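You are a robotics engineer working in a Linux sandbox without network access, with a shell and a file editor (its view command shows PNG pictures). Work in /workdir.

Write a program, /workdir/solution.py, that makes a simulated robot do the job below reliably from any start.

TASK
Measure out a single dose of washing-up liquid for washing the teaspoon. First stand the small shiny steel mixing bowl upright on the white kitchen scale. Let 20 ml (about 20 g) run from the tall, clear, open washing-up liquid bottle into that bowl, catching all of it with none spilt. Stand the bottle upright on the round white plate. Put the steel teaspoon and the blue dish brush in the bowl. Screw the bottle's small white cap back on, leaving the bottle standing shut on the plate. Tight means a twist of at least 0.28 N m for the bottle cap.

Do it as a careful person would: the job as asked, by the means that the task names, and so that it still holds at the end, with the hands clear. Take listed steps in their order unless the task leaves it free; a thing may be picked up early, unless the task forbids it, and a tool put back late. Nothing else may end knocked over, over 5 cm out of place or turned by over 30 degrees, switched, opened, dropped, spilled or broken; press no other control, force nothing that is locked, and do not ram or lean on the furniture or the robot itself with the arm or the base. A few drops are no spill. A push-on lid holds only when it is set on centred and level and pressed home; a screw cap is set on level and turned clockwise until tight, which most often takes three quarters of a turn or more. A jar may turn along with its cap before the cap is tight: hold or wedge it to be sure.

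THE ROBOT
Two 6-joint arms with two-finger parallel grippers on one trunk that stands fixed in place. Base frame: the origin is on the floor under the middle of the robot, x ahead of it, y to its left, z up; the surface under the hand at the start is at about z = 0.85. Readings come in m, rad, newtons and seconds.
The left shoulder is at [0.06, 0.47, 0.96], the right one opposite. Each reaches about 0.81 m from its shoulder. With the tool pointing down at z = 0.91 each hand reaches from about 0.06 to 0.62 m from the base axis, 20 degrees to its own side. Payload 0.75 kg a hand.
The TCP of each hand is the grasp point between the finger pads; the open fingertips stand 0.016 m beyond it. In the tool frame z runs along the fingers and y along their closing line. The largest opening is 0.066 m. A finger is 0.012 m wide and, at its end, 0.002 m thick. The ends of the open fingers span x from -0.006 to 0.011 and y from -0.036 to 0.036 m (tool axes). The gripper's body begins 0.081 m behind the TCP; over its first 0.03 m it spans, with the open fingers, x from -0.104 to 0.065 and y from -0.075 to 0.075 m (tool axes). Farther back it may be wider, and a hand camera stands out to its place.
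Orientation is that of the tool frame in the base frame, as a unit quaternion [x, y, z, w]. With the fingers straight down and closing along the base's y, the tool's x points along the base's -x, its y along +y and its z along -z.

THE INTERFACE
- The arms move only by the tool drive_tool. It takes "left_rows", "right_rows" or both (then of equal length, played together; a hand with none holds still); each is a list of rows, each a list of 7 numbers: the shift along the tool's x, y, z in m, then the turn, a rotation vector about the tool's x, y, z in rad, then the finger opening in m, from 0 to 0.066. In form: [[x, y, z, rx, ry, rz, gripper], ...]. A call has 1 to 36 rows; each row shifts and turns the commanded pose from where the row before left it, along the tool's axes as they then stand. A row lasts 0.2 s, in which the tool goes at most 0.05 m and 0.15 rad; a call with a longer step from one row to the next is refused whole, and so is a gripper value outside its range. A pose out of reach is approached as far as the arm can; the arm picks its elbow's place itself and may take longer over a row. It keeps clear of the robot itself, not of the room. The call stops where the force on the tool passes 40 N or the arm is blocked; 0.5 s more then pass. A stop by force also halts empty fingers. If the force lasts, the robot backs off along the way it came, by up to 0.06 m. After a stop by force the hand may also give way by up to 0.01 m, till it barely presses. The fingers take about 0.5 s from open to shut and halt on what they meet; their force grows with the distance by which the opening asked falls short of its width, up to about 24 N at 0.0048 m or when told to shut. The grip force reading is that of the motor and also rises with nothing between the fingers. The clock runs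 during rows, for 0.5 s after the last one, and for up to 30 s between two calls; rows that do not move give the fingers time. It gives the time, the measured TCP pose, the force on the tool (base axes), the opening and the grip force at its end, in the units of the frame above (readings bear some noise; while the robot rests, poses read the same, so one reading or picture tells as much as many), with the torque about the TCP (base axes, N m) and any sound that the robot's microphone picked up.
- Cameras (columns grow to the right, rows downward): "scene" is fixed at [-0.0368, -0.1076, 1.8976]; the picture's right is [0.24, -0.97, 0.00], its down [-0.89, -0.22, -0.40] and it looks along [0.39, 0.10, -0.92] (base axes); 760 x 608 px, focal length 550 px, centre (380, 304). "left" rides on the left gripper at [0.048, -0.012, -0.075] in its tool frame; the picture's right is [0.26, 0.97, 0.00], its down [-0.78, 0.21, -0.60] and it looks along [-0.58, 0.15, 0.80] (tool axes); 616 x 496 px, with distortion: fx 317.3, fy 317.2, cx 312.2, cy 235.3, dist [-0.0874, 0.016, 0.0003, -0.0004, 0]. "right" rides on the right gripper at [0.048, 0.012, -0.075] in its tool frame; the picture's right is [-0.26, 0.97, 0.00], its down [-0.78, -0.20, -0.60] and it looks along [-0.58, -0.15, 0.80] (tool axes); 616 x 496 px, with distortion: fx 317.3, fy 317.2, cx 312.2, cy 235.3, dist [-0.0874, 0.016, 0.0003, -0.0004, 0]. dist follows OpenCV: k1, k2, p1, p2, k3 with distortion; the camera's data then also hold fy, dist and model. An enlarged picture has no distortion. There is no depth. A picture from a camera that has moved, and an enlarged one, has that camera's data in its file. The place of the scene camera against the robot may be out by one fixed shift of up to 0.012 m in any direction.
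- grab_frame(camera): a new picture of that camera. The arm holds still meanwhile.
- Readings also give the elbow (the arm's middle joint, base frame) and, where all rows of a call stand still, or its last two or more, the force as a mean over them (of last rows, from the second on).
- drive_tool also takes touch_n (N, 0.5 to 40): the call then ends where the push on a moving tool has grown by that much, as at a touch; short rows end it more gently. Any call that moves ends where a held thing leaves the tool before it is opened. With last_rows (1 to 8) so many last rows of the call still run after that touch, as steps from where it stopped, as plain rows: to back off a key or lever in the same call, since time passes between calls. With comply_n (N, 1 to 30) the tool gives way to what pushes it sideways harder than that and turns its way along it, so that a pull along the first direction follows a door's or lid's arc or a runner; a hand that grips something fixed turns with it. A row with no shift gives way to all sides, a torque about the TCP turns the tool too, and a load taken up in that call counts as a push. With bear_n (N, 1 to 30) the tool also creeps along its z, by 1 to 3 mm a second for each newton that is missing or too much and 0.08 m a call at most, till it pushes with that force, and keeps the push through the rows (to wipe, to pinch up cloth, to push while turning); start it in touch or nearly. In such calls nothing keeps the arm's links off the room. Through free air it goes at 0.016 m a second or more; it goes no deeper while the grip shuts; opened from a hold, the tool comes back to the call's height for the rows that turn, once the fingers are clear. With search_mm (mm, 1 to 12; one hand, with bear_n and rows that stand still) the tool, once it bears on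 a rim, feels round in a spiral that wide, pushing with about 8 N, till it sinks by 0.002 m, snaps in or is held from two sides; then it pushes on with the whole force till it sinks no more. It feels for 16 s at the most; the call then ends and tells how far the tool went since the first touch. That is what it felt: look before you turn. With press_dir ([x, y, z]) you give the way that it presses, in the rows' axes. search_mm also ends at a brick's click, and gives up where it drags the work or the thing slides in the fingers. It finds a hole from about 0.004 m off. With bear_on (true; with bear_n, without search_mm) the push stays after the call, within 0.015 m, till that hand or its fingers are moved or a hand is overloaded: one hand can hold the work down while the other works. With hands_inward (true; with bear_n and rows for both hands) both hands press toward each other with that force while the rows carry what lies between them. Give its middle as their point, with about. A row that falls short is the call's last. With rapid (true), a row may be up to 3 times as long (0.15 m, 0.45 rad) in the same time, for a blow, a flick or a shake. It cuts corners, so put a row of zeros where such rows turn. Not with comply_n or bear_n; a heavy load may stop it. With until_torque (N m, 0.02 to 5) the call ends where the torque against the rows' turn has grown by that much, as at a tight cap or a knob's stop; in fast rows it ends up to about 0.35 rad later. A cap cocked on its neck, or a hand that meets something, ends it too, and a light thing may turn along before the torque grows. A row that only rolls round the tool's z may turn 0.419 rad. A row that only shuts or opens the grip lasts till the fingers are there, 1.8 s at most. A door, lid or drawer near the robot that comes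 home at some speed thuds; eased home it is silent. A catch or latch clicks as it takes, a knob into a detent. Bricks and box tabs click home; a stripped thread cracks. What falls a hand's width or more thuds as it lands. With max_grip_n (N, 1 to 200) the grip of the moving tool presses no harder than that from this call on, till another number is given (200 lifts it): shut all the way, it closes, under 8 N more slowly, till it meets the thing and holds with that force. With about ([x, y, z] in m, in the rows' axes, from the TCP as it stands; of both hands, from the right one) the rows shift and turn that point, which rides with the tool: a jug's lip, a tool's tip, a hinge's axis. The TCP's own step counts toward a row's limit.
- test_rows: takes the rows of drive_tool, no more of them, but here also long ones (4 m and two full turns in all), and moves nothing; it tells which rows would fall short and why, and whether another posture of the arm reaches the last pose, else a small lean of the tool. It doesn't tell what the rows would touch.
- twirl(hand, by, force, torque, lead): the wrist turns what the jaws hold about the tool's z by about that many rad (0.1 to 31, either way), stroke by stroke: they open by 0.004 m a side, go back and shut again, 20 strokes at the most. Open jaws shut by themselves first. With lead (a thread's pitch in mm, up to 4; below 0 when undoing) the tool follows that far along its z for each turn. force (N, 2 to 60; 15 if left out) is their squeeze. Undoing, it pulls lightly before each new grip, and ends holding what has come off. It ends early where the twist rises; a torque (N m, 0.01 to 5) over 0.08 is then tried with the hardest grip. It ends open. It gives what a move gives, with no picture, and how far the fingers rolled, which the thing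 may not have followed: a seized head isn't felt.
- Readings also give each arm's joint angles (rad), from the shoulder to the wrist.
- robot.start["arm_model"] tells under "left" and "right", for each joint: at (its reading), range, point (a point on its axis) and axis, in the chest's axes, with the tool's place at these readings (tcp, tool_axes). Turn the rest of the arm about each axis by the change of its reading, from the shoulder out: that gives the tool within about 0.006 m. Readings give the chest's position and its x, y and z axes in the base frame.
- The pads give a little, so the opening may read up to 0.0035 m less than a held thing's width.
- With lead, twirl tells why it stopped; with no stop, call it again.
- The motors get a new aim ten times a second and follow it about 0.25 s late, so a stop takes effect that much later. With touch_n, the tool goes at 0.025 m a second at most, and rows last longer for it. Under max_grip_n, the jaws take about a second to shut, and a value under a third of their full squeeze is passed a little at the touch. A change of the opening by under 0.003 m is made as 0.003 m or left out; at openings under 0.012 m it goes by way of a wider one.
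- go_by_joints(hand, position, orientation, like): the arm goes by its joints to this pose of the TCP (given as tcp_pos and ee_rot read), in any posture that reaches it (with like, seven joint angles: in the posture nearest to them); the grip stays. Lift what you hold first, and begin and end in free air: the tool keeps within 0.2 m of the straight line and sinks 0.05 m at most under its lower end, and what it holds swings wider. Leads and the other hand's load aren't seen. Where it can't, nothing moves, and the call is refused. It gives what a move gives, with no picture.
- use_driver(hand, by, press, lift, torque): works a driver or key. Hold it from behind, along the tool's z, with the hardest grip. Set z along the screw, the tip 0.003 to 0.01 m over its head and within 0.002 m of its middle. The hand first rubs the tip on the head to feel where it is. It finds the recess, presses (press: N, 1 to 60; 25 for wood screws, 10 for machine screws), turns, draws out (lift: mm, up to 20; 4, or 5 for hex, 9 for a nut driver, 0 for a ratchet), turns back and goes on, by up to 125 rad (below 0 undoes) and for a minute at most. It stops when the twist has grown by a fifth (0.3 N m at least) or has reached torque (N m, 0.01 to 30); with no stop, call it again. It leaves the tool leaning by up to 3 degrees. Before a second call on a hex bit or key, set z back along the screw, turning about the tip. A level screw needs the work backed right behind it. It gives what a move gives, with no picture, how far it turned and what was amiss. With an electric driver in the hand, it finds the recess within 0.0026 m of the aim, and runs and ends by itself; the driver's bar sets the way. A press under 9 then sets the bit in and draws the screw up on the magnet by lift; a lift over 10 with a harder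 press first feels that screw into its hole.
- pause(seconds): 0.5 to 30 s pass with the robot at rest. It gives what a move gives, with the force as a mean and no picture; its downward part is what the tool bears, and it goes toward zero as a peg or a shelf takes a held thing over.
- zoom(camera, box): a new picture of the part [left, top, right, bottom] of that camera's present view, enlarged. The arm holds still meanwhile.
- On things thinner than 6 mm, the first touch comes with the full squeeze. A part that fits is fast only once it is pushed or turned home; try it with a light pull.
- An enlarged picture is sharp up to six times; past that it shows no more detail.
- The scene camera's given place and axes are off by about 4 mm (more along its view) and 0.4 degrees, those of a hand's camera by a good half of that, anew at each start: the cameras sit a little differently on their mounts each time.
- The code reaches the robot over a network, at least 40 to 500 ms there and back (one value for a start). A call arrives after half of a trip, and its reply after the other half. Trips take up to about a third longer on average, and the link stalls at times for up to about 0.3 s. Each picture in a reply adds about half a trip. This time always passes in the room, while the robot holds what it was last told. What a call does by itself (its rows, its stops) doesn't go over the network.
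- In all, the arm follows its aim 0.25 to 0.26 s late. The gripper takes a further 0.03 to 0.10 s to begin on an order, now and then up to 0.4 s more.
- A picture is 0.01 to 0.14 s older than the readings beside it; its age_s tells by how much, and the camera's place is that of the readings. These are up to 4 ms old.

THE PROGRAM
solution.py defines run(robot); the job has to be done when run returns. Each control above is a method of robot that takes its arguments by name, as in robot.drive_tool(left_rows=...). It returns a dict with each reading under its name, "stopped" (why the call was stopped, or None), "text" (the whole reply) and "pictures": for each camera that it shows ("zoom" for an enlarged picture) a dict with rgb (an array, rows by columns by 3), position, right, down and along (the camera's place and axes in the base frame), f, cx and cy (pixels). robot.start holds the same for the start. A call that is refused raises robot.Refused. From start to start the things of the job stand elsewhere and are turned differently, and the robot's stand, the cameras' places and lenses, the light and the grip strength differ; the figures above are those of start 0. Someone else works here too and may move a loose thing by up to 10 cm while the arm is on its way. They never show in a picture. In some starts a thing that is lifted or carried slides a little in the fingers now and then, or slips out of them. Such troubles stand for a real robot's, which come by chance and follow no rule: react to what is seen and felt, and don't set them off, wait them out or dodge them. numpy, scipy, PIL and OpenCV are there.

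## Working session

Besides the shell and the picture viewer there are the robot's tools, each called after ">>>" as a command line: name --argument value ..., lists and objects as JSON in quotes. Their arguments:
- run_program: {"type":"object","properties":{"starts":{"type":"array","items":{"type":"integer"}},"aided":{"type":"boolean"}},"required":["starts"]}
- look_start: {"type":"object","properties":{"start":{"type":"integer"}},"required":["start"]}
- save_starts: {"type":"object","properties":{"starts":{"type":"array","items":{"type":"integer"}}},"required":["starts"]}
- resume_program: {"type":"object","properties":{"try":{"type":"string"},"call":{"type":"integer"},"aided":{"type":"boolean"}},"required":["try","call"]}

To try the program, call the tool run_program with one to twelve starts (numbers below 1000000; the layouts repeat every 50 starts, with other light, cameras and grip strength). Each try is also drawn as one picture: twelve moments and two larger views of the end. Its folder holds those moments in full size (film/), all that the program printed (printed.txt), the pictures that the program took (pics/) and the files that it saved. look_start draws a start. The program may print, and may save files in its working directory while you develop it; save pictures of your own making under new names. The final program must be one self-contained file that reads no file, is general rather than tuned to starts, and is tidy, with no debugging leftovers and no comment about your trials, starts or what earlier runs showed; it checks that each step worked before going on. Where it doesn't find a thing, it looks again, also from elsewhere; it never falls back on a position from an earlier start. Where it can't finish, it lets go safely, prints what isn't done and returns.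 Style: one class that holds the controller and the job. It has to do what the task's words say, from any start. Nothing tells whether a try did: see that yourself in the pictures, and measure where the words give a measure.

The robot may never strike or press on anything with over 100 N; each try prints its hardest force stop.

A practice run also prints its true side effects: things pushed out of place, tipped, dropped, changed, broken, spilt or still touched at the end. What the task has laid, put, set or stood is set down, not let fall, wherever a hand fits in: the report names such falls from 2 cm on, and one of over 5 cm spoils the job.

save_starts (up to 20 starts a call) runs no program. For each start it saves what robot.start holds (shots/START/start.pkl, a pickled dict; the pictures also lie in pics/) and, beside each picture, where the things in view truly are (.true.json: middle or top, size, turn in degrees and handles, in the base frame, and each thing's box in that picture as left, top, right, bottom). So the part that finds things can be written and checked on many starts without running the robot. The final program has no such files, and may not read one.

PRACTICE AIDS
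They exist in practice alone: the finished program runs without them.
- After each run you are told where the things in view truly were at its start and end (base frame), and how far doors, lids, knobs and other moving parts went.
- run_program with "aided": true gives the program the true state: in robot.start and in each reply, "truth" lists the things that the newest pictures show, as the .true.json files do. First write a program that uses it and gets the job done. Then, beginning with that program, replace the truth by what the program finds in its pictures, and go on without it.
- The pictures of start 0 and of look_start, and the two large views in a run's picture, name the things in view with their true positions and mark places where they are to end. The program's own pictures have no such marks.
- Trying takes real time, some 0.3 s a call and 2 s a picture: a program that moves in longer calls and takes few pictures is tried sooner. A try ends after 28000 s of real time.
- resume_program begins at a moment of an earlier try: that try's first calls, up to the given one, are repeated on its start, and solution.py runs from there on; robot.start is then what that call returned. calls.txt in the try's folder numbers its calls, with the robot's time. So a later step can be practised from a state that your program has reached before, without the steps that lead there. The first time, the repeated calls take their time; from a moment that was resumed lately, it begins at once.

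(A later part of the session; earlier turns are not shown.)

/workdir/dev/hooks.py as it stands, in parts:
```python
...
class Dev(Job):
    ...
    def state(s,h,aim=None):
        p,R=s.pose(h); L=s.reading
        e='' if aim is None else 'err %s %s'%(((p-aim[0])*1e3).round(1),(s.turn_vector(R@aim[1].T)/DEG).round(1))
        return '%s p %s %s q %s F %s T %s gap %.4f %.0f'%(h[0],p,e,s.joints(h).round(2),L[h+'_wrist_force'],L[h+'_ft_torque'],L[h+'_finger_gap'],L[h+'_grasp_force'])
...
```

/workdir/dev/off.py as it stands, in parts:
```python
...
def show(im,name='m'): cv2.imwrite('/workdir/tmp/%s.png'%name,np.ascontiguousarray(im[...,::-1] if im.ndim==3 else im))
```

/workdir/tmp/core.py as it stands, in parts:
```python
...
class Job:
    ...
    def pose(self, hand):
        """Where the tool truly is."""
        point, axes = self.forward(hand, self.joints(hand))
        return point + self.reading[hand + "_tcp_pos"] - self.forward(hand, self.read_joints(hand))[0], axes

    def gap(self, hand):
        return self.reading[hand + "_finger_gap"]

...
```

>>> run_program --starts '[8,68,25,78,3,10,11,16,24,36,7,34]' --aided true

```text
start 8: the program ran to its end; ended at 514 s after 357 calls; force stops 0; side effects: none; picture: runs/022_start8/film.png
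truly, at the start (base frame, m): steel mixing bowl middle [0.46, 0.33, 0.9], turned -90.0 degrees; kitchen scale pan top [0.518, 0.12, 0.868], turned -90.0 degrees; washing-up liquid bottle middle [0.548, -0.071, 0.997], turned -13.0 degrees; side plate middle [0.316, -0.186, 0.86], turned -178.0 degrees; teaspoon middle [0.297, 0.054, 0.857], turned -161.0 degrees; dish brush middle [0.275, 0.407, 0.87], turned -95.0 degrees; wire brush middle [0.545, 0.469, 0.87], turned -86.0 degrees; faceted glass middle [0.57, -0.56, 0.895], turned -90.0 degrees; faceted glass middle [0.58, -0.68, 0.895], turned -90.0 degrees
truly, at the end (base frame, m): steel mixing bowl middle [0.52, 0.117, 0.918], turned -90.0 degrees; washing-up liquid bottle middle [0.317, -0.185, 1.003], turned 110.0 degrees; side plate middle [0.316, -0.186, 0.86], turned -178.0 degrees; teaspoon middle [0.535, 0.116, 0.899], turned -175.0 degrees; dish brush middle [0.557, 0.148, 0.955], turned -141.0 degrees
truly, parts that move: kitchen scale tare button slides from 0 (shut) to 2 (open) mm: -0 at the start, -0 to -0 on the way, -0 at the end; right hot plate heat dial turns from 210 (shut) to 0 (open) degrees: 210 at the start, 210 to 210 on the way, 210 at the end; left hot plate heat dial turns from 210 (shut) to 0 (open) degrees: 210 at the start, 210 to 210 on the way, 210 at the end; timer dial turns from 0 (shut) to 355 (open) degrees: 0 at the start, 0 to 0 on the way, 0 at the end
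g 288 173 stop@308 spiral

start 68: the program ran to its end; ended at 611 s after 404 calls; force stops 0; side effects: teaspoon was let fall 4 cm into its place; picture: runs/022_start68/film.png
truly, at the start (base frame, m): steel mixing bowl middle [0.51, 0.23, 0.9], turned -90.0 degrees; kitchen scale pan top [0.568, 0.02, 0.868], turned -90.0 degrees; washing-up liquid bottle middle [0.557, -0.192, 0.997], turned 83.0 degrees; side plate middle [0.422, -0.459, 0.86], turned 72.0 degrees; teaspoon middle [0.347, -0.107, 0.857], turned 134.0 degrees; dish brush middle [0.35, 0.18, 0.87], turned -90.0 degrees; wire brush middle [0.595, 0.369, 0.87], turned -86.0 degrees; bottle cap middle [0.57, -0.28, 0.872], turned -90.0 degrees
truly, at the end (base frame, m): steel mixing bowl middle [0.571, 0.012, 0.918], turned -94.0 degrees; washing-up liquid bottle middle [0.425, -0.455, 1.003], turned -59.0 degrees; side plate middle [0.42, -0.455, 0.86], turned 62.0 degrees; teaspoon middle [0.587, -0.001, 0.899], turned 121.0 degrees; dish brush middle [0.621, 0.024, 0.952], turned -168.0 degrees; bottle cap middle [0.425, -0.455, 1.152], turned -178.0 degrees
truly, parts that move: kitchen scale tare button slides from 0 (shut) to 2 (open) mm: -0 at the start, -0 to -0 on the way, -0 at the end; right hot plate heat dial turns from 210 (shut) to 0 (open) degrees: 210 at the start, 210 to 210 on the way, 210 at the end; left hot plate heat dial turns from 210 (shut) to 0 (open) degrees: 210 at the start, 210 to 210 on the way, 210 at the end; timer dial turns from 0 (shut) to 355 (open) degrees: 0 at the start, 0 to 0 on the way, 0 at the end; spray bottle trigger turns from 0 (shut) to 20 (open) degrees: -0 at the start, -0 to -0 on the way, -0 at the end
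g 288 173 search:spoon/scene search:spoon/scene

start 25: the program ran to its end; ended at 785 s after 416 calls; force stops 0; side effects: teaspoon was let fall 3 cm into its place; picture: runs/022_start25/film.png
truly, at the start (base frame, m): steel mixing bowl middle [0.51, 0.23, 0.9], turned -90.0 degrees; kitchen scale pan top [0.568, 0.02, 0.868], turned -90.0 degrees; washing-up liquid bottle middle [0.603, -0.148, 0.997], turned 44.0 degrees; side plate middle [0.433, -0.43, 0.86], turned -99.0 degrees; teaspoon middle [0.347, -0.132, 0.857], turned -35.0 degrees; dish brush middle [0.332, 0.147, 0.87], turned -91.0 degrees; wire brush middle [0.595, 0.369, 0.87], turned -86.0 degrees; bottle cap middle [0.57, -0.28, 0.872], turned -90.0 degrees
truly, at the end (base frame, m): steel mixing bowl middle [0.559, 0.013, 0.918], turned -111.0 degrees; washing-up liquid bottle middle [0.42, -0.432, 1.003], turned 98.0 degrees; side plate middle [0.43, -0.428, 0.86], turned -110.0 degrees; teaspoon middle [0.545, 0.0, 0.899], turned 32.0 degrees; dish brush middle [0.611, 0.016, 0.952], turned 178.0 degrees; bottle cap middle [0.42, -0.432, 1.152], turned 174.0 degrees
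truly, parts that move: kitchen scale tare button slides from 0 (shut) to 2 (open) mm: -0 at the start, -0 to -0 on the way, -0 at the end; right hot plate heat dial turns from 210 (shut) to 0 (open) degrees: 210 at the start, 210 to 210 on the way, 210 at the end; left hot plate heat dial turns from 210 (shut) to 0 (open) degrees: 210 at the start, 210 to 210 on the way, 210 at the end; timer dial turns from 0 (shut) to 355 (open) degrees: 0 at the start, 0 to 0 on the way, 0 at the end
g 287 173

start 78: the program ran to its end; ended at 657 s after 412 calls; force stops 0; side effects: none; picture: runs/022_start78/film.png
truly, at the start (base frame, m): steel mixing bowl middle [0.51, 0.38, 0.9], turned -90.0 degrees; kitchen scale pan top [0.568, 0.17, 0.868], turned -90.0 degrees; washing-up liquid bottle middle [0.559, 0.023, 0.997], turned 129.0 degrees; side plate middle [0.389, -0.246, 0.86], turned -153.0 degrees; teaspoon middle [0.358, 0.054, 0.857], turned -68.0 degrees; dish brush middle [0.334, 0.266, 0.87], turned 107.0 degrees; wire brush middle [0.595, 0.519, 0.87], turned -86.0 degrees; faceted glass middle [0.62, -0.51, 0.895], turned -90.0 degrees
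truly, at the end (base frame, m): steel mixing bowl middle [0.573, 0.193, 0.918], turned -84.0 degrees; kitchen scale pan top [0.568, 0.17, 0.868], turned -90.0 degrees; washing-up liquid bottle middle [0.386, -0.243, 1.003], turned -71.0 degrees; side plate middle [0.389, -0.246, 0.86], turned -153.0 degrees; teaspoon middle [0.569, 0.213, 0.899], turned -59.0 degrees; dish brush middle [0.623, 0.174, 0.953], turned 168.0 degrees; bottle cap middle [0.386, -0.243, 1.152], turned 167.0 degrees
truly, parts that move: kitchen scale tare button slides from 0 (shut) to 2 (open) mm: -0 at the start, -0 to -0 on the way, -0 at the end; left hot plate heat dial turns from 210 (shut) to 0 (open) degrees: 210 at the start, 210 to 210 on the way, 210 at the end; right hot plate heat dial turns from 210 (shut) to 0 (open) degrees: 210 at the start, 210 to 210 on the way, 210 at the end; timer dial turns from 0 (shut) to 355 (open) degrees: 0 at the start, 0 to 0 on the way, 0 at the end; kettle switch turns from 0 (shut) to 14 (open) degrees: 0 at the start, 0 to 0 on the way, 0 at the end
g 288 173

start 3: the program ran to its end; ended at 566 s after 390 calls; force stops 0; side effects: none; picture: runs/022_start3/film.png
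truly, at the start (base frame, m): steel mixing bowl middle [0.51, 0.28, 0.9], turned -90.0 degrees; kitchen scale pan top [0.568, 0.07, 0.868], turned -90.0 degrees; washing-up liquid bottle middle [0.477, -0.082, 0.997], turned -17.0 degrees; side plate middle [0.389, -0.347, 0.86], turned 33.0 degrees; teaspoon middle [0.348, -0.08, 0.857], turned 149.0 degrees; dish brush middle [0.35, 0.23, 0.87], turned -90.0 degrees; wire brush middle [0.595, 0.419, 0.87], turned -86.0 degrees; faceted glass middle [0.62, -0.61, 0.895], turned -90.0 degrees
truly, at the end (base frame, m): steel mixing bowl middle [0.566, 0.061, 0.918], turned -93.0 degrees; kitchen scale pan top [0.568, 0.07, 0.868], turned -90.0 degrees; washing-up liquid bottle middle [0.394, -0.344, 1.003], turned 115.0 degrees; side plate middle [0.392, -0.345, 0.86], turned 32.0 degrees; teaspoon middle [0.58, 0.047, 0.899], turned 152.0 degrees; dish brush middle [0.614, 0.04, 0.954], turned 171.0 degrees; bottle cap middle [0.394, -0.344, 1.152], turned 174.0 degrees
truly, parts that move: kitchen scale tare button slides from 0 (shut) to 2 (open) mm: -0 at the start, -0 to -0 on the way, -0 at the end; right hot plate heat dial turns from 210 (shut) to 0 (open) degrees: 210 at the start, 210 to 210 on the way, 210 at the end; left hot plate heat dial turns from 210 (shut) to 0 (open) degrees: 210 at the start, 210 to 210 on the way, 210 at the end; timer dial turns from 0 (shut) to 355 (open) degrees: 0 at the start, 0 to 0 on the way, 0 at the end
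g 287 173

start 10: the program ran to its end; ended at 695 s after 401 calls; force stops 0; side effects: none; picture: runs/022_start10/film.png
truly, at the start (base frame, m): steel mixing bowl middle [0.51, 0.23, 0.9], turned -90.0 degrees; kitchen scale pan top [0.568, 0.02, 0.868], turned -90.0 degrees; washing-up liquid bottle middle [0.377, -0.151, 0.997], turned -13.0 degrees; side plate middle [0.414, -0.341, 0.86], turned 6.0 degrees; teaspoon middle [0.347, -0.008, 0.857], turned -174.0 degrees; dish brush middle [0.358, 0.213, 0.87], turned -93.0 degrees; wire brush middle [0.595, 0.369, 0.87], turned -86.0 degrees; bottle cap middle [0.57, -0.28, 0.872], turned -90.0 degrees
truly, at the end (base frame, m): steel mixing bowl middle [0.567, 0.02, 0.918], turned -100.0 degrees; washing-up liquid bottle middle [0.413, -0.346, 1.003], turned 109.0 degrees; side plate middle [0.414, -0.341, 0.86], turned -2.0 degrees; teaspoon middle [0.587, 0.017, 0.899], turned 148.0 degrees; dish brush middle [0.612, 0.043, 0.952], turned -154.0 degrees; bottle cap middle [0.413, -0.346, 1.152], turned -179.0 degrees
truly, parts that move: kitchen scale tare button slides from 0 (shut) to 2 (open) mm: -0 at the start, -0 to -0 on the way, -0 at the end; right hot plate heat dial turns from 210 (shut) to 0 (open) degrees: 210 at the start, 210 to 210 on the way, 210 at the end; left hot plate heat dial turns from 210 (shut) to 0 (open) degrees: 210 at the start, 210 to 210 on the way, 210 at the end; timer dial turns from 0 (shut) to 355 (open) degrees: 0 at the start, 0 to 0 on the way, 0 at the end
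g 287 173

start 11: the program ran to its end; ended at 746 s after 453 calls; force stops 0; side effects: none; picture: runs/022_start11/film.png
truly, at the start (base frame, m): steel mixing bowl middle [0.56, 0.28, 0.9], turned -90.0 degrees; kitchen scale pan top [0.618, 0.07, 0.868], turned -90.0 degrees; washing-up liquid bottle middle [0.604, -0.078, 0.997], turned 73.0 degrees; side plate middle [0.484, -0.256, 0.86], turned -1.0 degrees; teaspoon middle [0.424, -0.035, 0.857], turned 57.0 degrees; dish brush middle [0.389, 0.192, 0.87], turned -95.0 degrees
truly, at the end (base frame, m): steel mixing bowl middle [0.62, 0.095, 0.918], turned -86.0 degrees; washing-up liquid bottle middle [0.47, -0.267, 1.003], turned -67.0 degrees; side plate middle [0.48, -0.259, 0.86], turned -8.0 degrees; teaspoon middle [0.631, 0.077, 0.899], turned 139.0 degrees; dish brush middle [0.671, 0.081, 0.955], turned -180.0 degrees
truly, parts that move: kitchen scale tare button slides from 0 (shut) to 2 (open) mm: -0 at the start, -0 to -0 on the way, -0 at the end; right hot plate heat dial turns from 210 (shut) to 0 (open) degrees: 210 at the start, 210 to 210 on the way, 210 at the end; left hot plate heat dial turns from 210 (shut) to 0 (open) degrees: 210 at the start, 210 to 210 on the way, 210 at the end; timer dial turns from 0 (shut) to 355 (open) degrees: 0 at the start, 0 to 0 on the way, 0 at the end
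g 287 173

start 16: the program ran to its end; ended at 717 s after 427 calls; force stops 0; side effects: teaspoon was let fall 3 cm into its place; picture: runs/022_start16/film.png
truly, at the start (base frame, m): steel mixing bowl middle [0.56, 0.28, 0.9], turned -90.0 degrees; kitchen scale pan top [0.618, 0.07, 0.868], turned -90.0 degrees; washing-up liquid bottle middle [0.403, -0.171, 0.997], turned 52.0 degrees; side plate middle [0.466, -0.345, 0.86], turned 87.0 degrees; teaspoon middle [0.369, -0.005, 0.857], turned -98.0 degrees; dish brush middle [0.4, 0.23, 0.87], turned -90.0 degrees
truly, at the end (base frame, m): steel mixing bowl middle [0.617, 0.06, 0.918], turned -95.0 degrees; washing-up liquid bottle middle [0.464, -0.341, 1.003], turned 113.0 degrees; side plate middle [0.467, -0.339, 0.86], turned 79.0 degrees; teaspoon middle [0.631, 0.073, 0.899], turned -127.0 degrees; dish brush middle [0.63, 0.008, 0.953], turned 117.0 degrees; bottle cap middle [0.464, -0.341, 1.152], turned 165.0 degrees
truly, parts that move: kitchen scale tare button slides from 0 (shut) to 2 (open) mm: -0 at the start, -0 to -0 on the way, -0 at the end; right hot plate heat dial turns from 210 (shut) to 0 (open) degrees: 210 at the start, 210 to 210 on the way, 210 at the end; left hot plate heat dial turns from 210 (shut) to 0 (open) degrees: 210 at the start, 210 to 210 on the way, 210 at the end; timer dial turns from 0 (shut) to 355 (open) degrees: 0 at the start, 0 to 0 on the way, 0 at the end
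g 287 173

start 24: the program ran to its end; ended at 1351 s after 1032 calls; force stops 1, the hardest at 40 N; side effects: dish soap tipped; picture: runs/022_start24/film.png
truly, at the start (base frame, m): steel mixing bowl middle [0.51, 0.28, 0.9], turned -90.0 degrees; kitchen scale pan top [0.568, 0.07, 0.868], turned -90.0 degrees; washing-up liquid bottle middle [0.593, -0.101, 0.997], turned 143.0 degrees; side plate middle [0.394, -0.283, 0.86], turned -18.0 degrees; teaspoon middle [0.341, -0.024, 0.857], turned -154.0 degrees; dish brush middle [0.331, 0.161, 0.87], turned -94.0 degrees; wire brush middle [0.595, 0.419, 0.87], turned -86.0 degrees; faceted glass middle [0.62, -0.61, 0.895], turned -90.0 degrees
truly, at the end (base frame, m): steel mixing bowl middle [0.567, 0.064, 0.918], turned -94.0 degrees; kitchen scale pan top [0.568, 0.07, 0.868], turned -90.0 degrees; washing-up liquid bottle middle [0.462, -0.07, 0.87], turned -121.0 degrees; side plate middle [0.391, -0.352, 0.86], turned -39.0 degrees; teaspoon middle [0.341, -0.024, 0.857], turned -154.0 degrees; dish brush middle [0.617, 0.045, 0.952], turned 168.0 degrees
truly, parts that move: kitchen scale tare button slides from 0 (shut) to 2 (open) mm: -0 at the start, -0 to -0 on the way, -0 at the end; right hot plate heat dial turns from 210 (shut) to 0 (open) degrees: 210 at the start, 210 to 210 on the way, 210 at the end; left hot plate heat dial turns from 210 (shut) to 0 (open) degrees: 210 at the start, 210 to 210 on the way, 210 at the end; kettle switch turns from 0 (shut) to 14 (open) degrees: 0 at the start, 0 to 0 on the way, 0 at the end; kettle lid turns from 0 (shut) to 82 (open) degrees: -0 at the start, -0 to -0 on the way, -0 at the end; timer dial turns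 from 0 (shut) to 355 (open) degrees: 0 at the start, 0 to 0 on the way, 0 at the end
Not done: stand the bottle on the plate, as the right arm has no way to do it.
Not done: put the spoon in the bowl, as the left arm has no way to do it.
Not done: screw the cap on, as the right arm has no way to do it.
g 263 173 search:plate/scene stop@280 stand_bottle@280:the right arm was stopped in row 4 (right hand): t search:bottle/scene search:bottle/scene search:bottle/right search:bottle/right search:bottle/scene search:bottle/scene search:bottle/right search:bottle/right search:bottle/right search:bottle/right search:bottle/scene search:bottle/scene search:bottle/right search:bottle/right search:bottle/right sear

start 36: the program ran to its end; ended at 454 s after 253 calls; force stops 0; side effects: none; picture: runs/022_start36/film.png
truly, at the start (base frame, m): steel mixing bowl middle [0.51, 0.28, 0.9], turned -90.0 degrees; kitchen scale pan top [0.568, 0.07, 0.868], turned -90.0 degrees; washing-up liquid bottle middle [0.515, -0.15, 0.997], turned 175.0 degrees; side plate middle [0.39, -0.322, 0.86], turned -2.0 degrees; teaspoon middle [0.338, -0.074, 0.857], turned 36.0 degrees; dish brush middle [0.35, 0.23, 0.87], turned -90.0 degrees; wire brush middle [0.595, 0.419, 0.87], turned -86.0 degrees; faceted glass middle [0.62, -0.61, 0.895], turned -90.0 degrees
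truly, at the end (base frame, m): steel mixing bowl middle [0.568, 0.065, 0.918], turned -93.0 degrees; kitchen scale pan top [0.568, 0.07, 0.868], turned -90.0 degrees; washing-up liquid bottle middle [0.515, -0.15, 0.997], turned 175.0 degrees; side plate middle [0.386, -0.316, 0.86], turned -15.0 degrees; teaspoon middle [0.39, -0.112, 0.857], turned 28.0 degrees; dish brush middle [0.35, 0.23, 0.87], turned -90.0 degrees
truly, parts that move: kitchen scale tare button slides from 0 (shut) to 2 (open) mm: -0 at the start, -0 to -0 on the way, -0 at the end; right hot plate heat dial turns from 210 (shut) to 0 (open) degrees: 210 at the start, 210 to 210 on the way, 210 at the end; left hot plate heat dial turns from 210 (shut) to 0 (open) degrees: 210 at the start, 210 to 210 on the way, 210 at the end; kettle lid turns from 0 (shut) to 82 (open) degrees: -0 at the start, -0 to -0 on the way, -0 at the end
Not done: dose the liquid, as the bottle doesn't stay where it is seen.
Not done: stand the bottle on the plate, as the bottle doesn't stay where it is seen.
Not done: put the spoon in the bowl, as the dose has to come first.
Not done: put the brush in the bowl, as the dose has to come first.
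Not done: screw the cap on, as the bottle doesn't stay where it is seen.
g None None dose@130:the bottle doesn't stay where it is seen dose@143:the bottle doesn't stay where it is seen dose@156:the bottle doesn't stay where it is seen stand_bottle@170:the bottle doesn't stay where it is seen stand_bottle@184:the bottle doesn't stay where it is seen stand_bottle@198:the bottle doesn't stay where it is seen put_spoon_in@200:the dose has to come first put_spoon_in@200:the dose has to

start 7: the program ran to its end; ended at 744 s after 383 calls; force stops 0; side effects: none; picture: runs/022_start7/film.png
truly, at the start (base frame, m): steel mixing bowl middle [0.56, 0.33, 0.9], turned -90.0 degrees; kitchen scale pan top [0.618, 0.12, 0.868], turned -90.0 degrees; washing-up liquid bottle middle [0.395, -0.075, 0.997], turned 31.0 degrees; side plate middle [0.443, -0.331, 0.86], turned -124.0 degrees; teaspoon middle [0.397, 0.08, 0.857], turned 35.0 degrees; dish brush middle [0.4, 0.28, 0.87], turned -90.0 degrees
truly, at the end (base frame, m): steel mixing bowl middle [0.618, 0.124, 0.918], turned -90.0 degrees; kitchen scale pan top [0.618, 0.12, 0.868], turned -90.0 degrees; washing-up liquid bottle middle [0.443, -0.333, 1.003], turned -59.0 degrees; side plate middle [0.445, -0.329, 0.86], turned -131.0 degrees; teaspoon middle [0.598, 0.123, 0.899], turned -16.0 degrees; dish brush middle [0.644, 0.079, 0.952], turned 117.0 degrees; bottle cap middle [0.443, -0.333, 1.152], turned 175.0 degrees
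truly, parts that move: kitchen scale tare button slides from 0 (shut) to 2 (open) mm: -0 at the start, -0 to -0 on the way, -0 at the end; right hot plate heat dial turns from 210 (shut) to 0 (open) degrees: 210 at the start, 210 to 210 on the way, 210 at the end; kettle switch turns from 0 (shut) to 14 (open) degrees: 0 at the start, 0 to 0 on the way, 0 at the end; left hot plate heat dial turns from 210 (shut) to 0 (open) degrees: 210 at the start, 210 to 210 on the way, 210 at the end; timer dial turns from 0 (shut) to 355 (open) degrees: 0 at the start, 0 to 0 on the way, 0 at the end
g 287 173

start 34: the program ran to its end; ended at 580 s after 388 calls; force stops 0; side effects: none; picture: runs/022_start34/film.png
truly, at the start (base frame, m): steel mixing bowl middle [0.56, 0.28, 0.9], turned -90.0 degrees; kitchen scale pan top [0.618, 0.07, 0.868], turned -90.0 degrees; washing-up liquid bottle middle [0.507, -0.097, 0.997], turned -74.0 degrees; side plate middle [0.457, -0.3, 0.86], turned -84.0 degrees; teaspoon middle [0.403, -0.023, 0.857], turned -77.0 degrees; dish brush middle [0.383, 0.277, 0.87], turned 105.0 degrees
truly, at the end (base frame, m): steel mixing bowl middle [0.625, 0.071, 0.918], turned -105.0 degrees; washing-up liquid bottle middle [0.459, -0.294, 1.003], turned 112.0 degrees; side plate middle [0.459, -0.295, 0.86], turned -90.0 degrees; teaspoon middle [0.615, 0.054, 0.899], turned 49.0 degrees; dish brush middle [0.676, 0.084, 0.952], turned -172.0 degrees; bottle cap middle [0.459, -0.294, 1.152], turned -178.0 degrees
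truly, parts that move: kitchen scale tare button slides from 0 (shut) to 2 (open) mm: -0 at the start, -0 to -0 on the way, -0 at the end; left hot plate heat dial turns from 210 (shut) to 0 (open) degrees: 210 at the start, 210 to 210 on the way, 210 at the end; right hot plate heat dial turns from 210 (shut) to 0 (open) degrees: 210 at the start, 210 to 210 on the way, 210 at the end; timer dial turns from 0 (shut) to 355 (open) degrees: 0 at the start, 0 to 0 on the way, 0 at the end
g 287 173
```

```bash
cd /workdir; sed -n '/STEP stand_bottle/,/MISHAP/p' runs/022_start24/log.txt | head -30 | cut -c1-260; echo; sed -n '/STEP dose/,/MISHAP/p' runs/022_start36/log.txt | head -24 | cut -c1-220; grep "LOCATE bottle" runs/022_start36/log.txt | head -3 | cut -c1-200
```

```text
[277 443.4 r2354] ==== STEP stand_bottle
[277 443.4 r2354]   choose cost 0.08 best 0.08 72 q [ 0.08  0.27  1.88  1.36  1.86 -2.19] room 0.061 0.0s
[278 450.4 r2376]   drive 30 r p [ 0.3644 -0.256   1.0742] err [0.7 0.3 8.8] [ 1.4 -2.7 -0.7] q [ 0.08  0.26  1.88  1.38  1.85 -2.21] F [5.8, 1.7, 11.0] T [0.0, -0.52, -0.25] gap 0.0372 32
[279 450.4 r2379] LOCATE plate scene fit 0.99 OK [ 0.365  -0.2588  0.85   -0.    ] moved 0.0 off [-9.  -1.8]  v279_scene.pkl 3.0s
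[280 452.0 r2384]    call drive_tool {} stopped: stopped in row 4 (right hand): the force on the tool passed its limit at 40 N (the readings are from | stops so far: 1, the hardest at 40 N
[280 452.0 r2384]   drive 4 r p [ 0.3638 -0.2562  1.0739] err [ 0.1  0.  46.5] [ 3.1 -2.4 -1.3] q [ 0.08  0.26  1.89  1.4   1.86 -2.23] F [-7.0, -0.4, -1.2] T [0.08, -0.04, -0.15] gap 0.0372 32
[280 452.0 r2384] MISHAP stand_bottle Traceback (most recent call last):
[298 480.6 r2503] ==== STEP stand_bottle
[299 480.6 r2505] LOCATE plate scene fit 1.02 OK [ 0.365  -0.2588  0.85   -0.    ] moved 0.0 off [-9.  -1.8]  v299_scene.pkl 2.1s
[300 480.6 r2508] LOCATE bottle scene fit 0.07 LOW [ 0.5977 -0.0939  0.85   -0.6535] moved 15.5 off [135.7 -23.9] 83.6 v300_scene.pkl 2.3s
[300 480.6 r2508] SEARCH bottle scene
[302 480.6 r2523] LOCATE bottle scene fit 0.25 LOW [0.5269 0.0632 0.85   1.8108] moved 6.1 off [ 64.9 133.2] 44.8 v302_scene.pkl 10.3s
[303 480.6 r2527] LOCATE bottle scene fit 0.25 LOW [ 0.4636 -0.0598  0.85   -0.24  ] moved 3.6 off [ 1.6 10.2] -72.8 v303_scene.pkl 3.3s
[304 480.6 r2529] LOCATE bottle scene fit 0.26 LOW [ 0.4742 -0.0815  0.85    0.4581] moved 0.5 off [ 12.2 -11.5] -32.8 v304_scene.pkl 2.3s
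[305 480.6 r2532] LOCATE bottle scene fit 0.33 LOW [ 0.7401  0.5146  0.85   -1.9449] moved 4.3 off [278.1 584.6] 9.6 v305_scene.pkl 2.8s
[306 480.6 r2534] LOCATE bottle scene fit 0.20 LOW [ 0.4587  0.1087  0.85   -1.4553] moved 1.0 off [ -3.3 178.7] 37.6 v306_scene.pkl 2.4s
[306 480.6 r2534] SEARCH bottle scene
[308 480.6 r2546] LOCATE bottle scene fit 0.25 LOW [ 0.4641 -0.0598  0.85   -0.24  ] moved 3.1 off [ 2.1 10.2] -72.8 v308_scene.pkl 7.6s
[309 480.6 r2550] LOCATE bottle scene fit 0.22 LOW [0.5214 0.0695 0.85   1.3026] moved 3.6 off [ 59.4 139.5] 15.6 v309_scene.pkl 3.5s
[310 480.6 r2552] LOCATE bottle scene fit 0.27 LOW [ 0.4752 -0.082   0.85    0.4581] moved 1.2 off [ 13.2 -12. ] -32.8 v310_scene.pkl 2.5s
[311 480.6 r2555] LOCATE bottle scene fit 0.34 LOW [ 0.7401  0.5146  0.85   -1.9449] moved 4.3 off [278.1 584.6] 9.6 v311_scene.pkl 2.5s
[312 480.6 r2557] LOCATE bottle scene fit 0.18 LOW [ 0.4753  0.1285  0.85   -0.1032] moved 0.9 off [ 13.3 198.5] -64.9 v312_scene.pkl 2.5s
[312 480.6 r2557]   choose cost 0.30 best 0.00 24 q [ 0.6  -0.12  1.46 -0.    1.27  0.  ] room 0.178 0.0s
[312 480.6 r2557]   choose cost 0.30 best 0.00 24 q [ 0.6  -0.12  1.46 -0.    1.27  0.  ] room 0.178 0.0s
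[313 493.1 r2582]   drive 25 r p [ 0.4058 -0.2315  1.1393] err [  1.6   2.6 -19.8] [-1.7  3.7 -0.7] q [ 0.6  -0.07  1.46  0.01  1.3   0.02] F [-11.4, -9.0, -9.5] T [-0.32, 0.25, -0.08] gap 0.0660 0
[313 493.1 r2582] SEARCH bottle right
[315 494.2 r2589] LOCATE bottle right fit 0.01 LOW [ 0.4682 -0.3923  0.85   -0.1745] moved 6.5 off [   6.2 -322.3] -69.0 v315_right.pkl 0.1s
[316 494.2 r2597] LOCATE bottle right fit 0.14 LOW [0.4509 0.3466 0.85   0.8445] moved 5.3 off [-11.1 416.6] -10.6 v316_right.pkl 7.3s
[317 494.2 r2599] LOCATE bottle right fit 0.13 LOW [0.4286 0.2343 0.85   2.3594] moved 12.9 off [-33.4 304.3] 76.2 v317_right.pkl 2.2s
[317 494.2 r2599] LOCATE bottle right fit 0.14 LOW [ 0.3492 -0.2497  0.856   1.0222] moved 7.1 off [-112.8 -179.7] -0.4 v317_right.pkl 0.1s

[119 174.1 r301] ==== STEP dose
[120 174.1 r303] LOCATE bowl scene fit 0.60 OK [ 0.5645  0.0606  0.868  -0.0005] moved 0.0 off [-3.5 -4.4]  v120_scene.pkl 2.1s
[121 174.1 r305] LOCATE bottle scene fit 0.54 OK [ 0.5129 -0.1549  0.85   -0.025 ] moved 0.0 off [-2.1 -4.9] 3.6 v121_scene.pkl 1.6s
[121 174.1 r305]   choose cost 0.00 best 0.00 4 q [ 1.11  0.35  2.05  1.24 -1.28 -0.69] room 0.006 0.0s
[121 174.1 r305]   choose cost 0.00 best 0.00 4 q [ 1.11  0.35  2.05  1.24 -1.28 -0.69] room 0.006 0.0s
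[123 184.0 r318]   drive 40 r p [ 0.4239 -0.1558  1.0007] err [ 2.  -3.2  0.7] [-0.6 -0.5 -0.7] q [ 1.1   0.35  2.05  1.23 -1.29 -0.7 ] F [1.7, 0.8, 6.3] T [0.01, 0.21, 0.3] gap 0.0656 0
[124 184.0 r320] LOCATE bottle scene fit 0.60 OK [ 0.5119 -0.1549  0.85   -0.5081] moved 1.0 off [-3.1 -4.9] -24.1 v124_scene.pkl 2.2s
[124 184.0 r320]   choose cost 0.00 best 0.00 4 q [ 1.16  0.7   1.4   1.62 -1.66 -1.04] room 0.006 0.0s
[125 186.9 r324]   drive 10 r p [ 0.4315 -0.1114  1.0014] err [-1.  -0.8  1.4] [-0.3 -0.2  0.1] q [ 1.16  0.69  1.41  1.62 -1.66 -1.04] F [-7.7, -14.7, 2.8] T [0.12, 0.06, 0.37] gap 0.0656 0
[126 186.9 r325] LOCATE bottle scene fit 0.59 OK [ 0.5119 -0.1544  0.85   -0.05  ] moved 0.5 off [-3.1 -4.4] 2.1 v126_scene.pkl 1.3s
[126 186.9 r325]   choose cost 0.00 best 0.00 4 q [ 1.12  0.36  2.03  1.27 -1.3  -0.71] room 0.006 0.0s
[127 189.8 r329]   drive 10 r p [ 0.4207 -0.1495  1.0001] err [-0.4  0.4  0.1] [-0.5 -0.2 -0. ] q [ 1.12  0.37  2.03  1.27 -1.3  -0.72] F [5.5, 12.9, -7.8] T [-0.01, -0.16, -0.31] gap 0.0656 0
[128 189.8 r330] LOCATE bottle scene fit 0.59 OK [ 0.5122 -0.1546  0.85   -0.5081] moved 0.3 off [-2.8 -4.6] -24.1 v128_scene.pkl 1.2s
[128 189.8 r330]   choose cost 0.00 best 0.00 4 q [ 1.16  0.7   1.4   1.62 -1.66 -1.04] room 0.006 0.0s
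[129 192.5 r334]   drive 9 r p [ 0.4336 -0.1104  1.0005] err [ 0.9 -0.   0.5] [-0.2 -0.  -0.1] q [ 1.16  0.7   1.39  1.62 -1.66 -1.05] F [-5.5, -15.5, 3.2] T [0.09, 0.03, 0.36] gap 0.0656 0
[130 192.5 r335] LOCATE bottle scene fit 0.59 OK [ 0.5122 -0.1546  0.85   -0.05  ] moved 0.0 off [-2.8 -4.6] 2.1 v130_scene.pkl 1.8s
[130 192.5 r335] MISHAP dose Traceback (most recent call last):
[132 202.6 r349] ==== STEP dose
[133 202.6 r351] LOCATE bowl scene fit 0.60 OK [ 0.5645  0.0606  0.868  -0.0005] moved 0.0 off [-3.5 -4.4]  v133_scene.pkl 1.4s
[134 202.6 r352] LOCATE bottle scene fit 0.55 OK [ 0.5131 -0.1551  0.85   -0.05  ] moved 1.1 off [-1.9 -5.1] 2.1 v134_scene.pkl 1.7s
[134 202.6 r352]   choose cost 0.00 best 0.00 4 q [ 1.11  0.36  2.03  1.26 -1.3  -0.71] room 0.006 0.0s
[134 202.6 r352]   choose cost 0.00 best 0.00 4 q [ 1.11  0.36  2.03  1.26 -1.3  -0.71] room 0.006 0.0s
[136 212.5 r365]   drive 40 r p [ 0.423  -0.1513  1.0026] err [ 0.7 -0.7  2.6] [ 0.5 -0.2 -0.4] q [ 1.11  0.36  2.02  1.27 -1.3  -0.71] F [1.6, 2.3, 4.7] T [0.07, 0.21, 0.23] gap 0.0656 0
[137 212.5 r367] LOCATE bottle scene fit 0.58 OK [ 0.5129 -0.1551  0.85   -0.4831] moved 0.2 off [-2.1 -5.1] -22.7 v137_scene.pkl 2.3s
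[14 7.2 r31] LOCATE bottle scene fit 0.59 OK [ 0.51   -0.1626  0.85   -0.025 ] moved 6.2 off [ -5.  -12.6] 3.6 v014_scene.pkl 2.8s
[56 82.6 r163] LOCATE bottle scene fit 0.55 OK [ 0.5129 -0.1549  0.85   -0.05  ] moved 8.2 off [-2.1 -4.9] 2.1 v056_scene.pkl 1.5s
[121 174.1 r305] LOCATE bottle scene fit 0.54 OK [ 0.5129 -0.1549  0.85   -0.025 ] moved 0.0 off [-2.1 -4.9] 3.6 v121_scene.pkl 1.6s
```

```bash
cd /workdir && grep -E "^\[(27[0-9]|28[0-9]|29[0-8]) " runs/022_start24/log.txt | cut -c1-235; grep -E "^ *(278|280)[ :]" runs/022_start24/calls.txt | cut -c1-400; cat > tmp/v1.py <<'EOF'
from dev.rv import *
ims=[]
for f in sys.argv[1:]:
    s,v=state('runs/'+f+'.pkl'); ims.append(cv2.resize(v['rgb'],(640,512)))
    print([ (t['name'][:8],t.get('centre'),t.get('tilt')) for t in s.D['truth'].values() if t['name'] in('steel mixing bowl','teaspoon','dish brush','washing-up liquid bottle','side plate','bottle cap')])
show(np.hstack(ims))
EOF
./py tmp/v1.py 022_start24/v279_scene 022_start24/v301_scene
```

```text
[270 427.0 r2204] WEIGH 193 q6 -137.04
[271 428.7 r2223]   drive 5 r p [ 0.602  -0.1041  1.05  ] err [-1.6  0.1 -3. ] [-0.4  0.5  0.1] q [ 0.73  0.53  1.52  0.85 -0.65 -1.96] F [15.5, 13.7, -8.1] T [0.25, -0.25, -0.25] gap 0.0372 32
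[273 434.0 r2306]   drive 13 r p [ 0.6029 -0.1042  1.068 ] err [-0.7  0.   5. ] [-0.5 -0.3  0.2] q [ 0.73  0.51  1.5   0.87 -0.63 -0.78] F [-2.2, 0.0, -8.8] T [-0.12, -0.17, -0.1] gap 0.0372 32
[276 436.8 r2335] WEIGH 193 q6 -44.11
[277 443.4 r2354]   drive 29 l p [0.2003 0.63   1.156 ] err [ 0.3  0.  -4. ] [-0.2 -0.3 -0.7] q [-0.86 -0.43  1.67  0.01  1.9  -0.02] F [5.1, 5.7, 3.0] T [0.37, -0.18, 0.06] gap 0.0660 0
[277 443.4 r2354] SAVED dose at call 277
[277 443.4 r2354] ==== STEP stand_bottle
[277 443.4 r2354]   choose cost 0.08 best 0.08 72 q [ 0.08  0.27  1.88  1.36  1.86 -2.19] room 0.061 0.0s
[278 450.4 r2376]   drive 30 r p [ 0.3644 -0.256   1.0742] err [0.7 0.3 8.8] [ 1.4 -2.7 -0.7] q [ 0.08  0.26  1.88  1.38  1.85 -2.21] F [5.8, 1.7, 11.0] T [0.0, -0.52, -0.25] gap 0.0372 32
[279 450.4 r2379] LOCATE plate scene fit 0.99 OK [ 0.365  -0.2588  0.85   -0.    ] moved 0.0 off [-9.  -1.8]  v279_scene.pkl 3.0s
[280 452.0 r2384]    call drive_tool {} stopped: stopped in row 4 (right hand): the force on the tool passed its limit at 40 N (the readings are from | stops so far: 1, the hardest at 40 N
[280 452.0 r2384]   drive 4 r p [ 0.3638 -0.2562  1.0739] err [ 0.1  0.  46.5] [ 3.1 -2.4 -1.3] q [ 0.08  0.26  1.89  1.4   1.86 -2.23] F [-7.0, -0.4, -1.2] T [0.08, -0.04, -0.15] gap 0.0372 32
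[280 452.0 r2384] MISHAP stand_bottle Traceback (most recent call last):
[281 453.0 r2387]   fingers 0 r p [ 0.3639 -0.2562  1.0739]  q [ 0.08  0.26  1.89  1.4   1.86 -2.23] F [-6.0, 0.0, 0.3] T [0.1, -0.03, -0.19] gap 0.0372 32
[281 453.0 r2387]   choose cost 0.00 best 0.00 1 q [ 0.62  0.45  1.69  0.12 -0.57 -0.1 ] room 0.039 0.0s
[283 461.1 r2410]   drive 31 r p [ 0.5896 -0.1203  1.0612] err [  3.  -10.1  21.9] [-3.2 -5.3 -0.8] q [ 0.6   0.43  1.69  0.11 -0.59 -0.19] F [6.5, -0.4, 18.5] T [-1.27, -0.51, -0.08] gap 0.0382 32
[284 462.5 r2416]   drive 4 r p [ 0.5833 -0.1118  1.0582] err [-3.4 -1.6 38.8] [-2.7 -6.7  0.2] q [ 0.62  0.44  1.7   0.09 -0.64 -0.18] F [3.7, -3.3, 27.4] T [-1.45, -1.07, 0.23] gap 0.0393 32
[285 463.3 r2419]   drive 1 r p [ 0.5776 -0.1024  1.0535] err [-9.   8.4 35. ] [-0.8 -5.2  1.2] q [ 0.64  0.45  1.7   0.11 -0.64 -0.16] F [0.6, -0.6, 31.1] T [-1.16, -1.07, 0.19] gap 0.0413 32
[286 464.1 r2422]   drive 1 r p [ 0.5785 -0.1035  1.0532] err [-8.   7.1 34.2] [ 0.3 -4.5  1.1] q [ 0.64  0.45  1.7   0.11 -0.64 -0.13] F [-13.7, -6.6, 34.3] T [-0.79, -0.78, 0.02] gap 0.0418 32
[287 464.9 r2425]   drive 1 r p [ 0.5812 -0.1069  1.0537] err [-5.2  3.6 34.3] [ 1.5 -3.8  0.7] q [ 0.63  0.45  1.7   0.11 -0.64 -0.1 ] F [-14.0, -5.1, 35.5] T [-0.76, -0.49, 0.05] gap 0.0418 32
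[288 465.7 r2428]   drive 1 r p [ 0.5825 -0.1086  1.0545] err [-3.6  1.7 35.5] [ 2.  -3.6  0.4] q [ 0.62  0.45  1.69  0.11 -0.64 -0.09] F [-12.7, -2.3, 36.0] T [-0.88, -0.27, -0.02] gap 0.0418 32
[289 466.5 r2431]   drive 1 r p [ 0.5836 -0.11    1.0546] err [-3.1  1.  35.5] [ 2.4 -3.5  0.4] q [ 0.62  0.45  1.69  0.1  -0.64 -0.08] F [-5.5, 2.4, 37.2] T [-0.87, -0.19, -0.04] gap 0.0418 32
[290 467.4 r2434]   drive 1 r p [ 0.5844 -0.1116  1.0544] err [-1.3 -1.8 35. ] [ 1.8 -3.8 -0.3] q [ 0.62  0.45  1.69  0.12 -0.64 -0.11] F [-8.3, -0.3, 35.1] T [0.22, -1.15, 0.03] gap 0.0415 32
[291 468.3 r2437]   drive 1 r p [ 0.584  -0.11    1.0539] err [-2.8  0.4 34. ] [ 1.5 -3.7  0.3] q [ 0.62  0.45  1.69  0.11 -0.63 -0.1 ] F [-1.2, 4.0, 37.4] T [-0.15, -1.44, 0.09] gap 0.0415 32
[292 469.1 r2440]   drive 1 r p [ 0.5838 -0.1095  1.0518] err [-2.6  1.1 32.2] [ 1.8 -2.7  0.4] q [ 0.62  0.45  1.69  0.1  -0.62 -0.08] F [1.0, 8.8, 34.6] T [0.07, -1.27, -0.01] gap 0.0420 32
[293 470.0 r2443]   drive 1 r p [ 0.5862 -0.1141  1.0528] err [ 1.5 -4.6  4.3] [ 1.8  0.5 -0.5] q [ 0.62  0.45  1.69  0.11 -0.63 -0.06] F [10.6, 10.7, 29.1] T [-0.64, -0.14, 0.18] gap 0.0425 32
[294 470.8 r2446]   drive 1 r p [ 0.5862 -0.1144  1.0529] err [ 1.4 -4.8  7.4] [ 1.9  0.2 -0.4] q [ 0.62  0.45  1.69  0.11 -0.63 -0.06] F [5.1, 9.5, 28.8] T [-0.46, 0.01, -0.03] gap 0.0425 32
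[295 471.6 r2448]   drive 1 r p [ 0.5865 -0.1148  1.0531] err [ 1.6 -5.2 10.5] [ 2.1  0.2 -0.5] q [ 0.61  0.45  1.7   0.11 -0.63 -0.06] F [5.8, 9.5, 29.1] T [-0.58, 0.07, -0.01] gap 0.0425 32
[296 472.8 r2453]   fingers 0.0725 r p [ 0.5907 -0.1247  0.9936]  q [ 0.6   0.51  1.73  0.13 -0.61 -0.03] F [-0.4, -1.3, 5.0] T [-0.12, 0.07, 0.07] gap 0.0660 0
[297 475.0 r2463]   drive 8 r p [ 0.5102 -0.1722  0.9726] err [ -8.1  -3.2 -16.4] [0.7 4.3 0. ] q [ 0.61  0.31  2.13  0.12 -0.75  0.04] F [12.9, 7.9, -6.9] T [-0.28, 0.32, 0.05] gap 0.0660 0
[298 480.6 r2503]   drive 25 r p [ 0.1902 -0.6234  1.1578] err [-9.8  6.6 -2.2] [ 2.3  2.1 -1.6] q [-0.87 -0.43  1.66 -0.    1.96  0.01] F [1.4, -0.4, -7.8] T [-0.2, -0.24, 0.0] gap 0.0660 0
[298 480.6 r2503] ==== STEP stand_bottle
278 450.4 s drive_tool
280 452.0 s drive_tool
[('steel mi', [0.567, 0.064, 0.918], 0), ('washing-', [0.374, -0.259, 1.004], 1), ('side pla', [0.374, -0.257, 0.86], 0), ('teaspoon', [0.341, -0.024, 0.857], 0), ('dish bru', [0.331, 0.161, 0.87], 0), ('bottle c', [0.577, -0.344, 0.872], 0)]
[('steel mi', [0.567, 0.064, 0.918], 0), ('washing-', [0.462, -0.07, 0.87], 91), ('side pla', [0.374, -0.257, 0.86], 0), ('teaspoon', [0.341, -0.024, 0.857], 0), ('dish bru', [0.331, 0.161, 0.87], 0)]
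```

```bash
cd /workdir && cat > tmp/v3.py <<'EOF'
from dev.rv import *
def slide(d,name='washing-up liquid bottle',hand='right',short='bottle'):
    last=None; out=[]
    for f in sorted(glob.glob('runs/%s/v*.pkl'%d)):
        D=P(f); t=D['truth'].get(name)
        if t and hand in D['held'] and D['held'][hand][0]==short:
            s,v=state(f); p,R=s.pose(hand); o=(R.T@(np.array(t['centre'])-p)*1e3).round()
            if last is None or np.abs(o-last).max()>3: out.append('%s%s g%.1f'%(f.split('/')[-1][1:4],o.astype(int).tolist(),s.gap(hand)*1e3)); last=o
    print(d,' '.join(out))
for d in sorted(glob.glob('runs/022*')): slide(d[5:])
EOF
./py tmp/v3.py; sed -n '/STEP dose/,/SAVED dose/p' runs/022_start24/log.txt | grep -E " r p |LOCATE" | cut -c1-200 | head -24
```

```text
022_start10 131[4, -4, -5] g40.5 139[9, -2, -5] g40.5 203[3, -5, -5] g40.5 208[5, 2, -8] g40.5
022_start11 188[32, -1, -4] g39.5 272[33, -5, 0] g39.5
022_start16 135[3, -1, -4] g40.6
022_start24 199[64, 1, 7] g38.2 246[71, 4, 8] g37.2 279[71, -4, -6] g37.2
022_start25 149[3, -3, -6] g40.5 176[7, -2, -5] g40.5 222[2, -3, -6] g40.5 227[4, 5, -2] g40.5
022_start3 124[2, -6, -6] g38.5 132[5, 1, -6] g38.5 200[2, -7, -6] g38.5 205[2, -2, -18] g37.7
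022_start34 126[3, -2, -2] g40.7 170[5, 2, -2] g40.7 202[3, -2, -1] g40.7 207[2, 3, -1] g40.7
022_start36 
022_start68 132[3, 4, -4] g40.5 143[-1, 1, -5] g40.6 209[3, 4, -4] g40.5 214[4, 1, -8] g40.5
022_start7 130[1, -2, -6] g40.3 138[6, 0, -6] g40.3 204[2, -3, -6] g40.3
022_start78 160[2, -3, 1] g40.4 171[7, -2, 1] g40.4 247[3, -4, 0] g40.4 252[3, 5, -1] g40.4
022_start8 115[2, -3, -4] g40.5 125[7, -3, -4] g40.5 185[1, -4, -4] g40.5 190[3, 2, -5] g40.5
[181 294.0 r568] LOCATE bowl scene fit 0.72 OK [ 0.5604  0.0586  0.868  -0.004 ] moved 0.0 off [-6.6 -5.4]  v181_scene.pkl 5.1s
[182 294.0 r572] LOCATE bottle scene fit 0.67 OK [ 0.5852 -0.1065  0.85   -0.6922] moved 0.0 off [-7.8 -5.5] -2.7 v182_scene.pkl 3.5s
[184 303.4 r591]   drive 33 r p [ 0.5202 -0.0828  1.1308] err [ 0.8  0.1 -3.2] [-0.3 -0.1  0.3] q [ 1.03  0.66  1.02  1.55 -1.37 -1.47] F [-11.5, -21.0, -3.7] T [-0.05, -0.09, 0.32] gap 0.0658 0
[185 303.4 r597] LOCATE bottle scene fit 0.57 OK [ 0.5845 -0.107   0.85   -0.6209] moved 0.9 off [-8.5 -6. ] 1.4 v185_scene.pkl 5.3s
[186 305.7 r600]   drive 7 r p [ 0.584  -0.1056  1.1338] err [-0.5  1.4 -0.2] [0.2 0.1 0.2] q [ 0.9   0.67  0.97  1.54 -1.17 -1.49] F [-17.1, -19.2, -2.9] T [-0.06, -0.15, -0.36] gap 0.0658 0
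[187 307.1 r646]   fingers 0 r p [ 0.5849 -0.1053  1.1347]  q [ 0.9   0.68  0.97  1.54 -1.17 -1.48] F [-14.2, -17.5, 0.4] T [0.08, -0.08, -0.25] gap 0.0120 32
[188 310.9 r691]   drive 16 r p [ 0.5833 -0.1076  1.1345] err [-1.2 -0.6  0.5] [ 0.4  0.9 -0.2] q [ 0.58  0.32  1.55 -0.33 -0.31  0.33] F [-8.9, -4.7, -0.8] T [-0.17, 0.33, -0.19] gap 0.0120 32
[189 312.3 r695]   fingers 0.078 r p [ 0.5832 -0.1077  1.1376]  q [ 0.57  0.32  1.55 -0.33 -0.32  0.33] F [-3.3, -1.1, -0.8] T [-0.31, 0.21, -0.08] gap 0.0660 0
[190 314.1 r699]   drive 6 r p [ 0.5267 -0.1525  1.1402] err [-1.9 -1.   2.6] [ 0.  -0.4  0. ] q [ 0.55  0.1   1.87 -0.31 -0.42  0.29] F [13.8, 10.8, 1.3] T [-0.3, 0.25, -0.05] gap 0.0660 0
[191 319.5 r711]   drive 24 r p [ 0.2009 -0.6285  1.1611] err [0.9 1.5 1.1] [ 0.2 -0.8  0.4] q [-0.86 -0.43  1.65  0.01  1.91 -0.01] F [2.8, -0.2, -8.2] T [-0.21, -0.13, -0.08] gap 0.0660 0
[192 319.5 r718] LOCATE bottle scene fit 0.63 OK [ 0.5838 -0.1113  0.85    0.5554] moved 4.4 off [-8.2 -5.3] -0.2 v192_scene.pkl 6.7s
[193 326.1 r731]   drive 28 r p [ 0.5068 -0.1597  0.998 ] err [ 0.3 -0.4 -2. ] [-0.2  0.3 -0.3] q [ 0.64  0.31  2.12  0.12 -0.86 -0.08] F [-10.4, -7.2, 5.0] T [-0.13, 0.33, -0.06] gap 0.0660 0
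[194 326.1 r736] LOCATE bottle scene fit 0.66 OK [ 0.5843 -0.1118  0.85    0.5554] moved 0.7 off [-7.7 -5.8] -0.2 v194_scene.pkl 4.6s
[195 328.8 r741]   drive 9 r p [ 0.5867 -0.1102  0.9994] err [-1.  -0.5 -0.6] [-0.2  0.5 -0.1] q [ 0.62  0.54  1.71  0.11 -0.67 -0.08] F [-13.2, -9.0, 2.5] T [0.24, -0.32, 0.02] gap 0.0660 0
[196 330.0 r747]   fingers 0 r p [ 0.5873 -0.1092  0.9993]  q [ 0.62  0.54  1.71  0.1  -0.66 -0.08] F [-11.7, -7.4, 2.6] T [0.19, -0.22, -0.09] gap 0.0405 32
[197 332.3 r793]   drive 6 r p [ 0.588  -0.1112  1.0615] err [ 1.3 -1.1  2.1] [-0.1 -0.  -0.2] q [ 0.62  0.42  1.66  0.14 -0.5  -0.12] F [1.4, 0.5, -9.8] T [0.21, -0.37, 0.0] gap 0.0382 32
[198 334.8 r866]   drive 9 r p [ 0.6045 -0.1049  1.0613] err [ 0.4 -0.6 -1.7] [-0.3  0.2 -0. ] q [ 0.73  0.52  1.5   0.87 -0.63 -0.76] F [-12.0, -13.2, 0.6] T [-0.16, 0.27, 0.31] gap 0.0382 32
[199 334.8 r870] LOCATE bowl scene fit 0.70 OK [ 0.56    0.0586  0.868  -0.004 ] moved 0.5 off [-7.  -5.4]  v199_scene.pkl 4.1s
[206 348.8 r929]   drive 13 r p [ 0.6031 -0.1041  1.0496] err [-0.5  0.2 -3.4] [ 1.3  0.8 -0.3] q [ 0.73  0.54  1.51  0.85 -0.65 -1.93] F [-0.7, 1.2, 3.7] T [0.32, 0.15, -0.01] gap 0.0382 32
[207 349.7 r931]   drive 1 r p [ 0.604  -0.1045  1.0525] err [-1.  -0.4  0.6] [ 0.6  0.2 -0.3] q [ 0.73  0.54  1.51  0.85 -0.66 -1.94] F [-12.0, -11.4, 0.2] T [0.26, 0.17, 0.05] gap 0.0382 32
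[211 355.0 r951]   drive 9 r p [ 0.6059 -0.1056  1.0533] err [ 0.2 -0.3  0.7] [0.6 0.2 0. ] q [ 0.73  0.54  1.5   0.84 -0.66 -2.02] F [-9.4, -6.6, 0.7] T [0.29, 0.03, -0.09] gap 0.0382 32
[213 357.3 r962]   drive 8 r p [ 0.6061 -0.1058  1.0537] err [-0.4 -0.1  0.9] [ 0.6 -0.1 -0.1] q [ 0.73  0.54  1.5   0.84 -0.66 -2.05] F [-5.1, -4.1, 1.3] T [0.14, 0.47, 0.2] gap 0.0382 32
[215 359.7 r968]   drive 8 r p [ 0.6061 -0.1056  1.0531] err [-0.9  0.5 -0.6] [0.1 0.3 0. ] q [ 0.73  0.54  1.5   0.85 -0.66 -2.08] F [-5.3, -3.5, -0.7] T [0.25, -0.27, -0.24] gap 0.0382 32
[217 362.0 r977]   drive 8 r p [ 0.606  -0.1051  1.0531] err [-0.9  0.7  0.3] [-0.2 -0.2  0.2] q [ 0.73  0.54  1.5   0.84 -0.66 -2.1 ] F [-1.3, -1.9, -0.1] T [0.08, 0.17, 0.21] gap 0.0382 32
```

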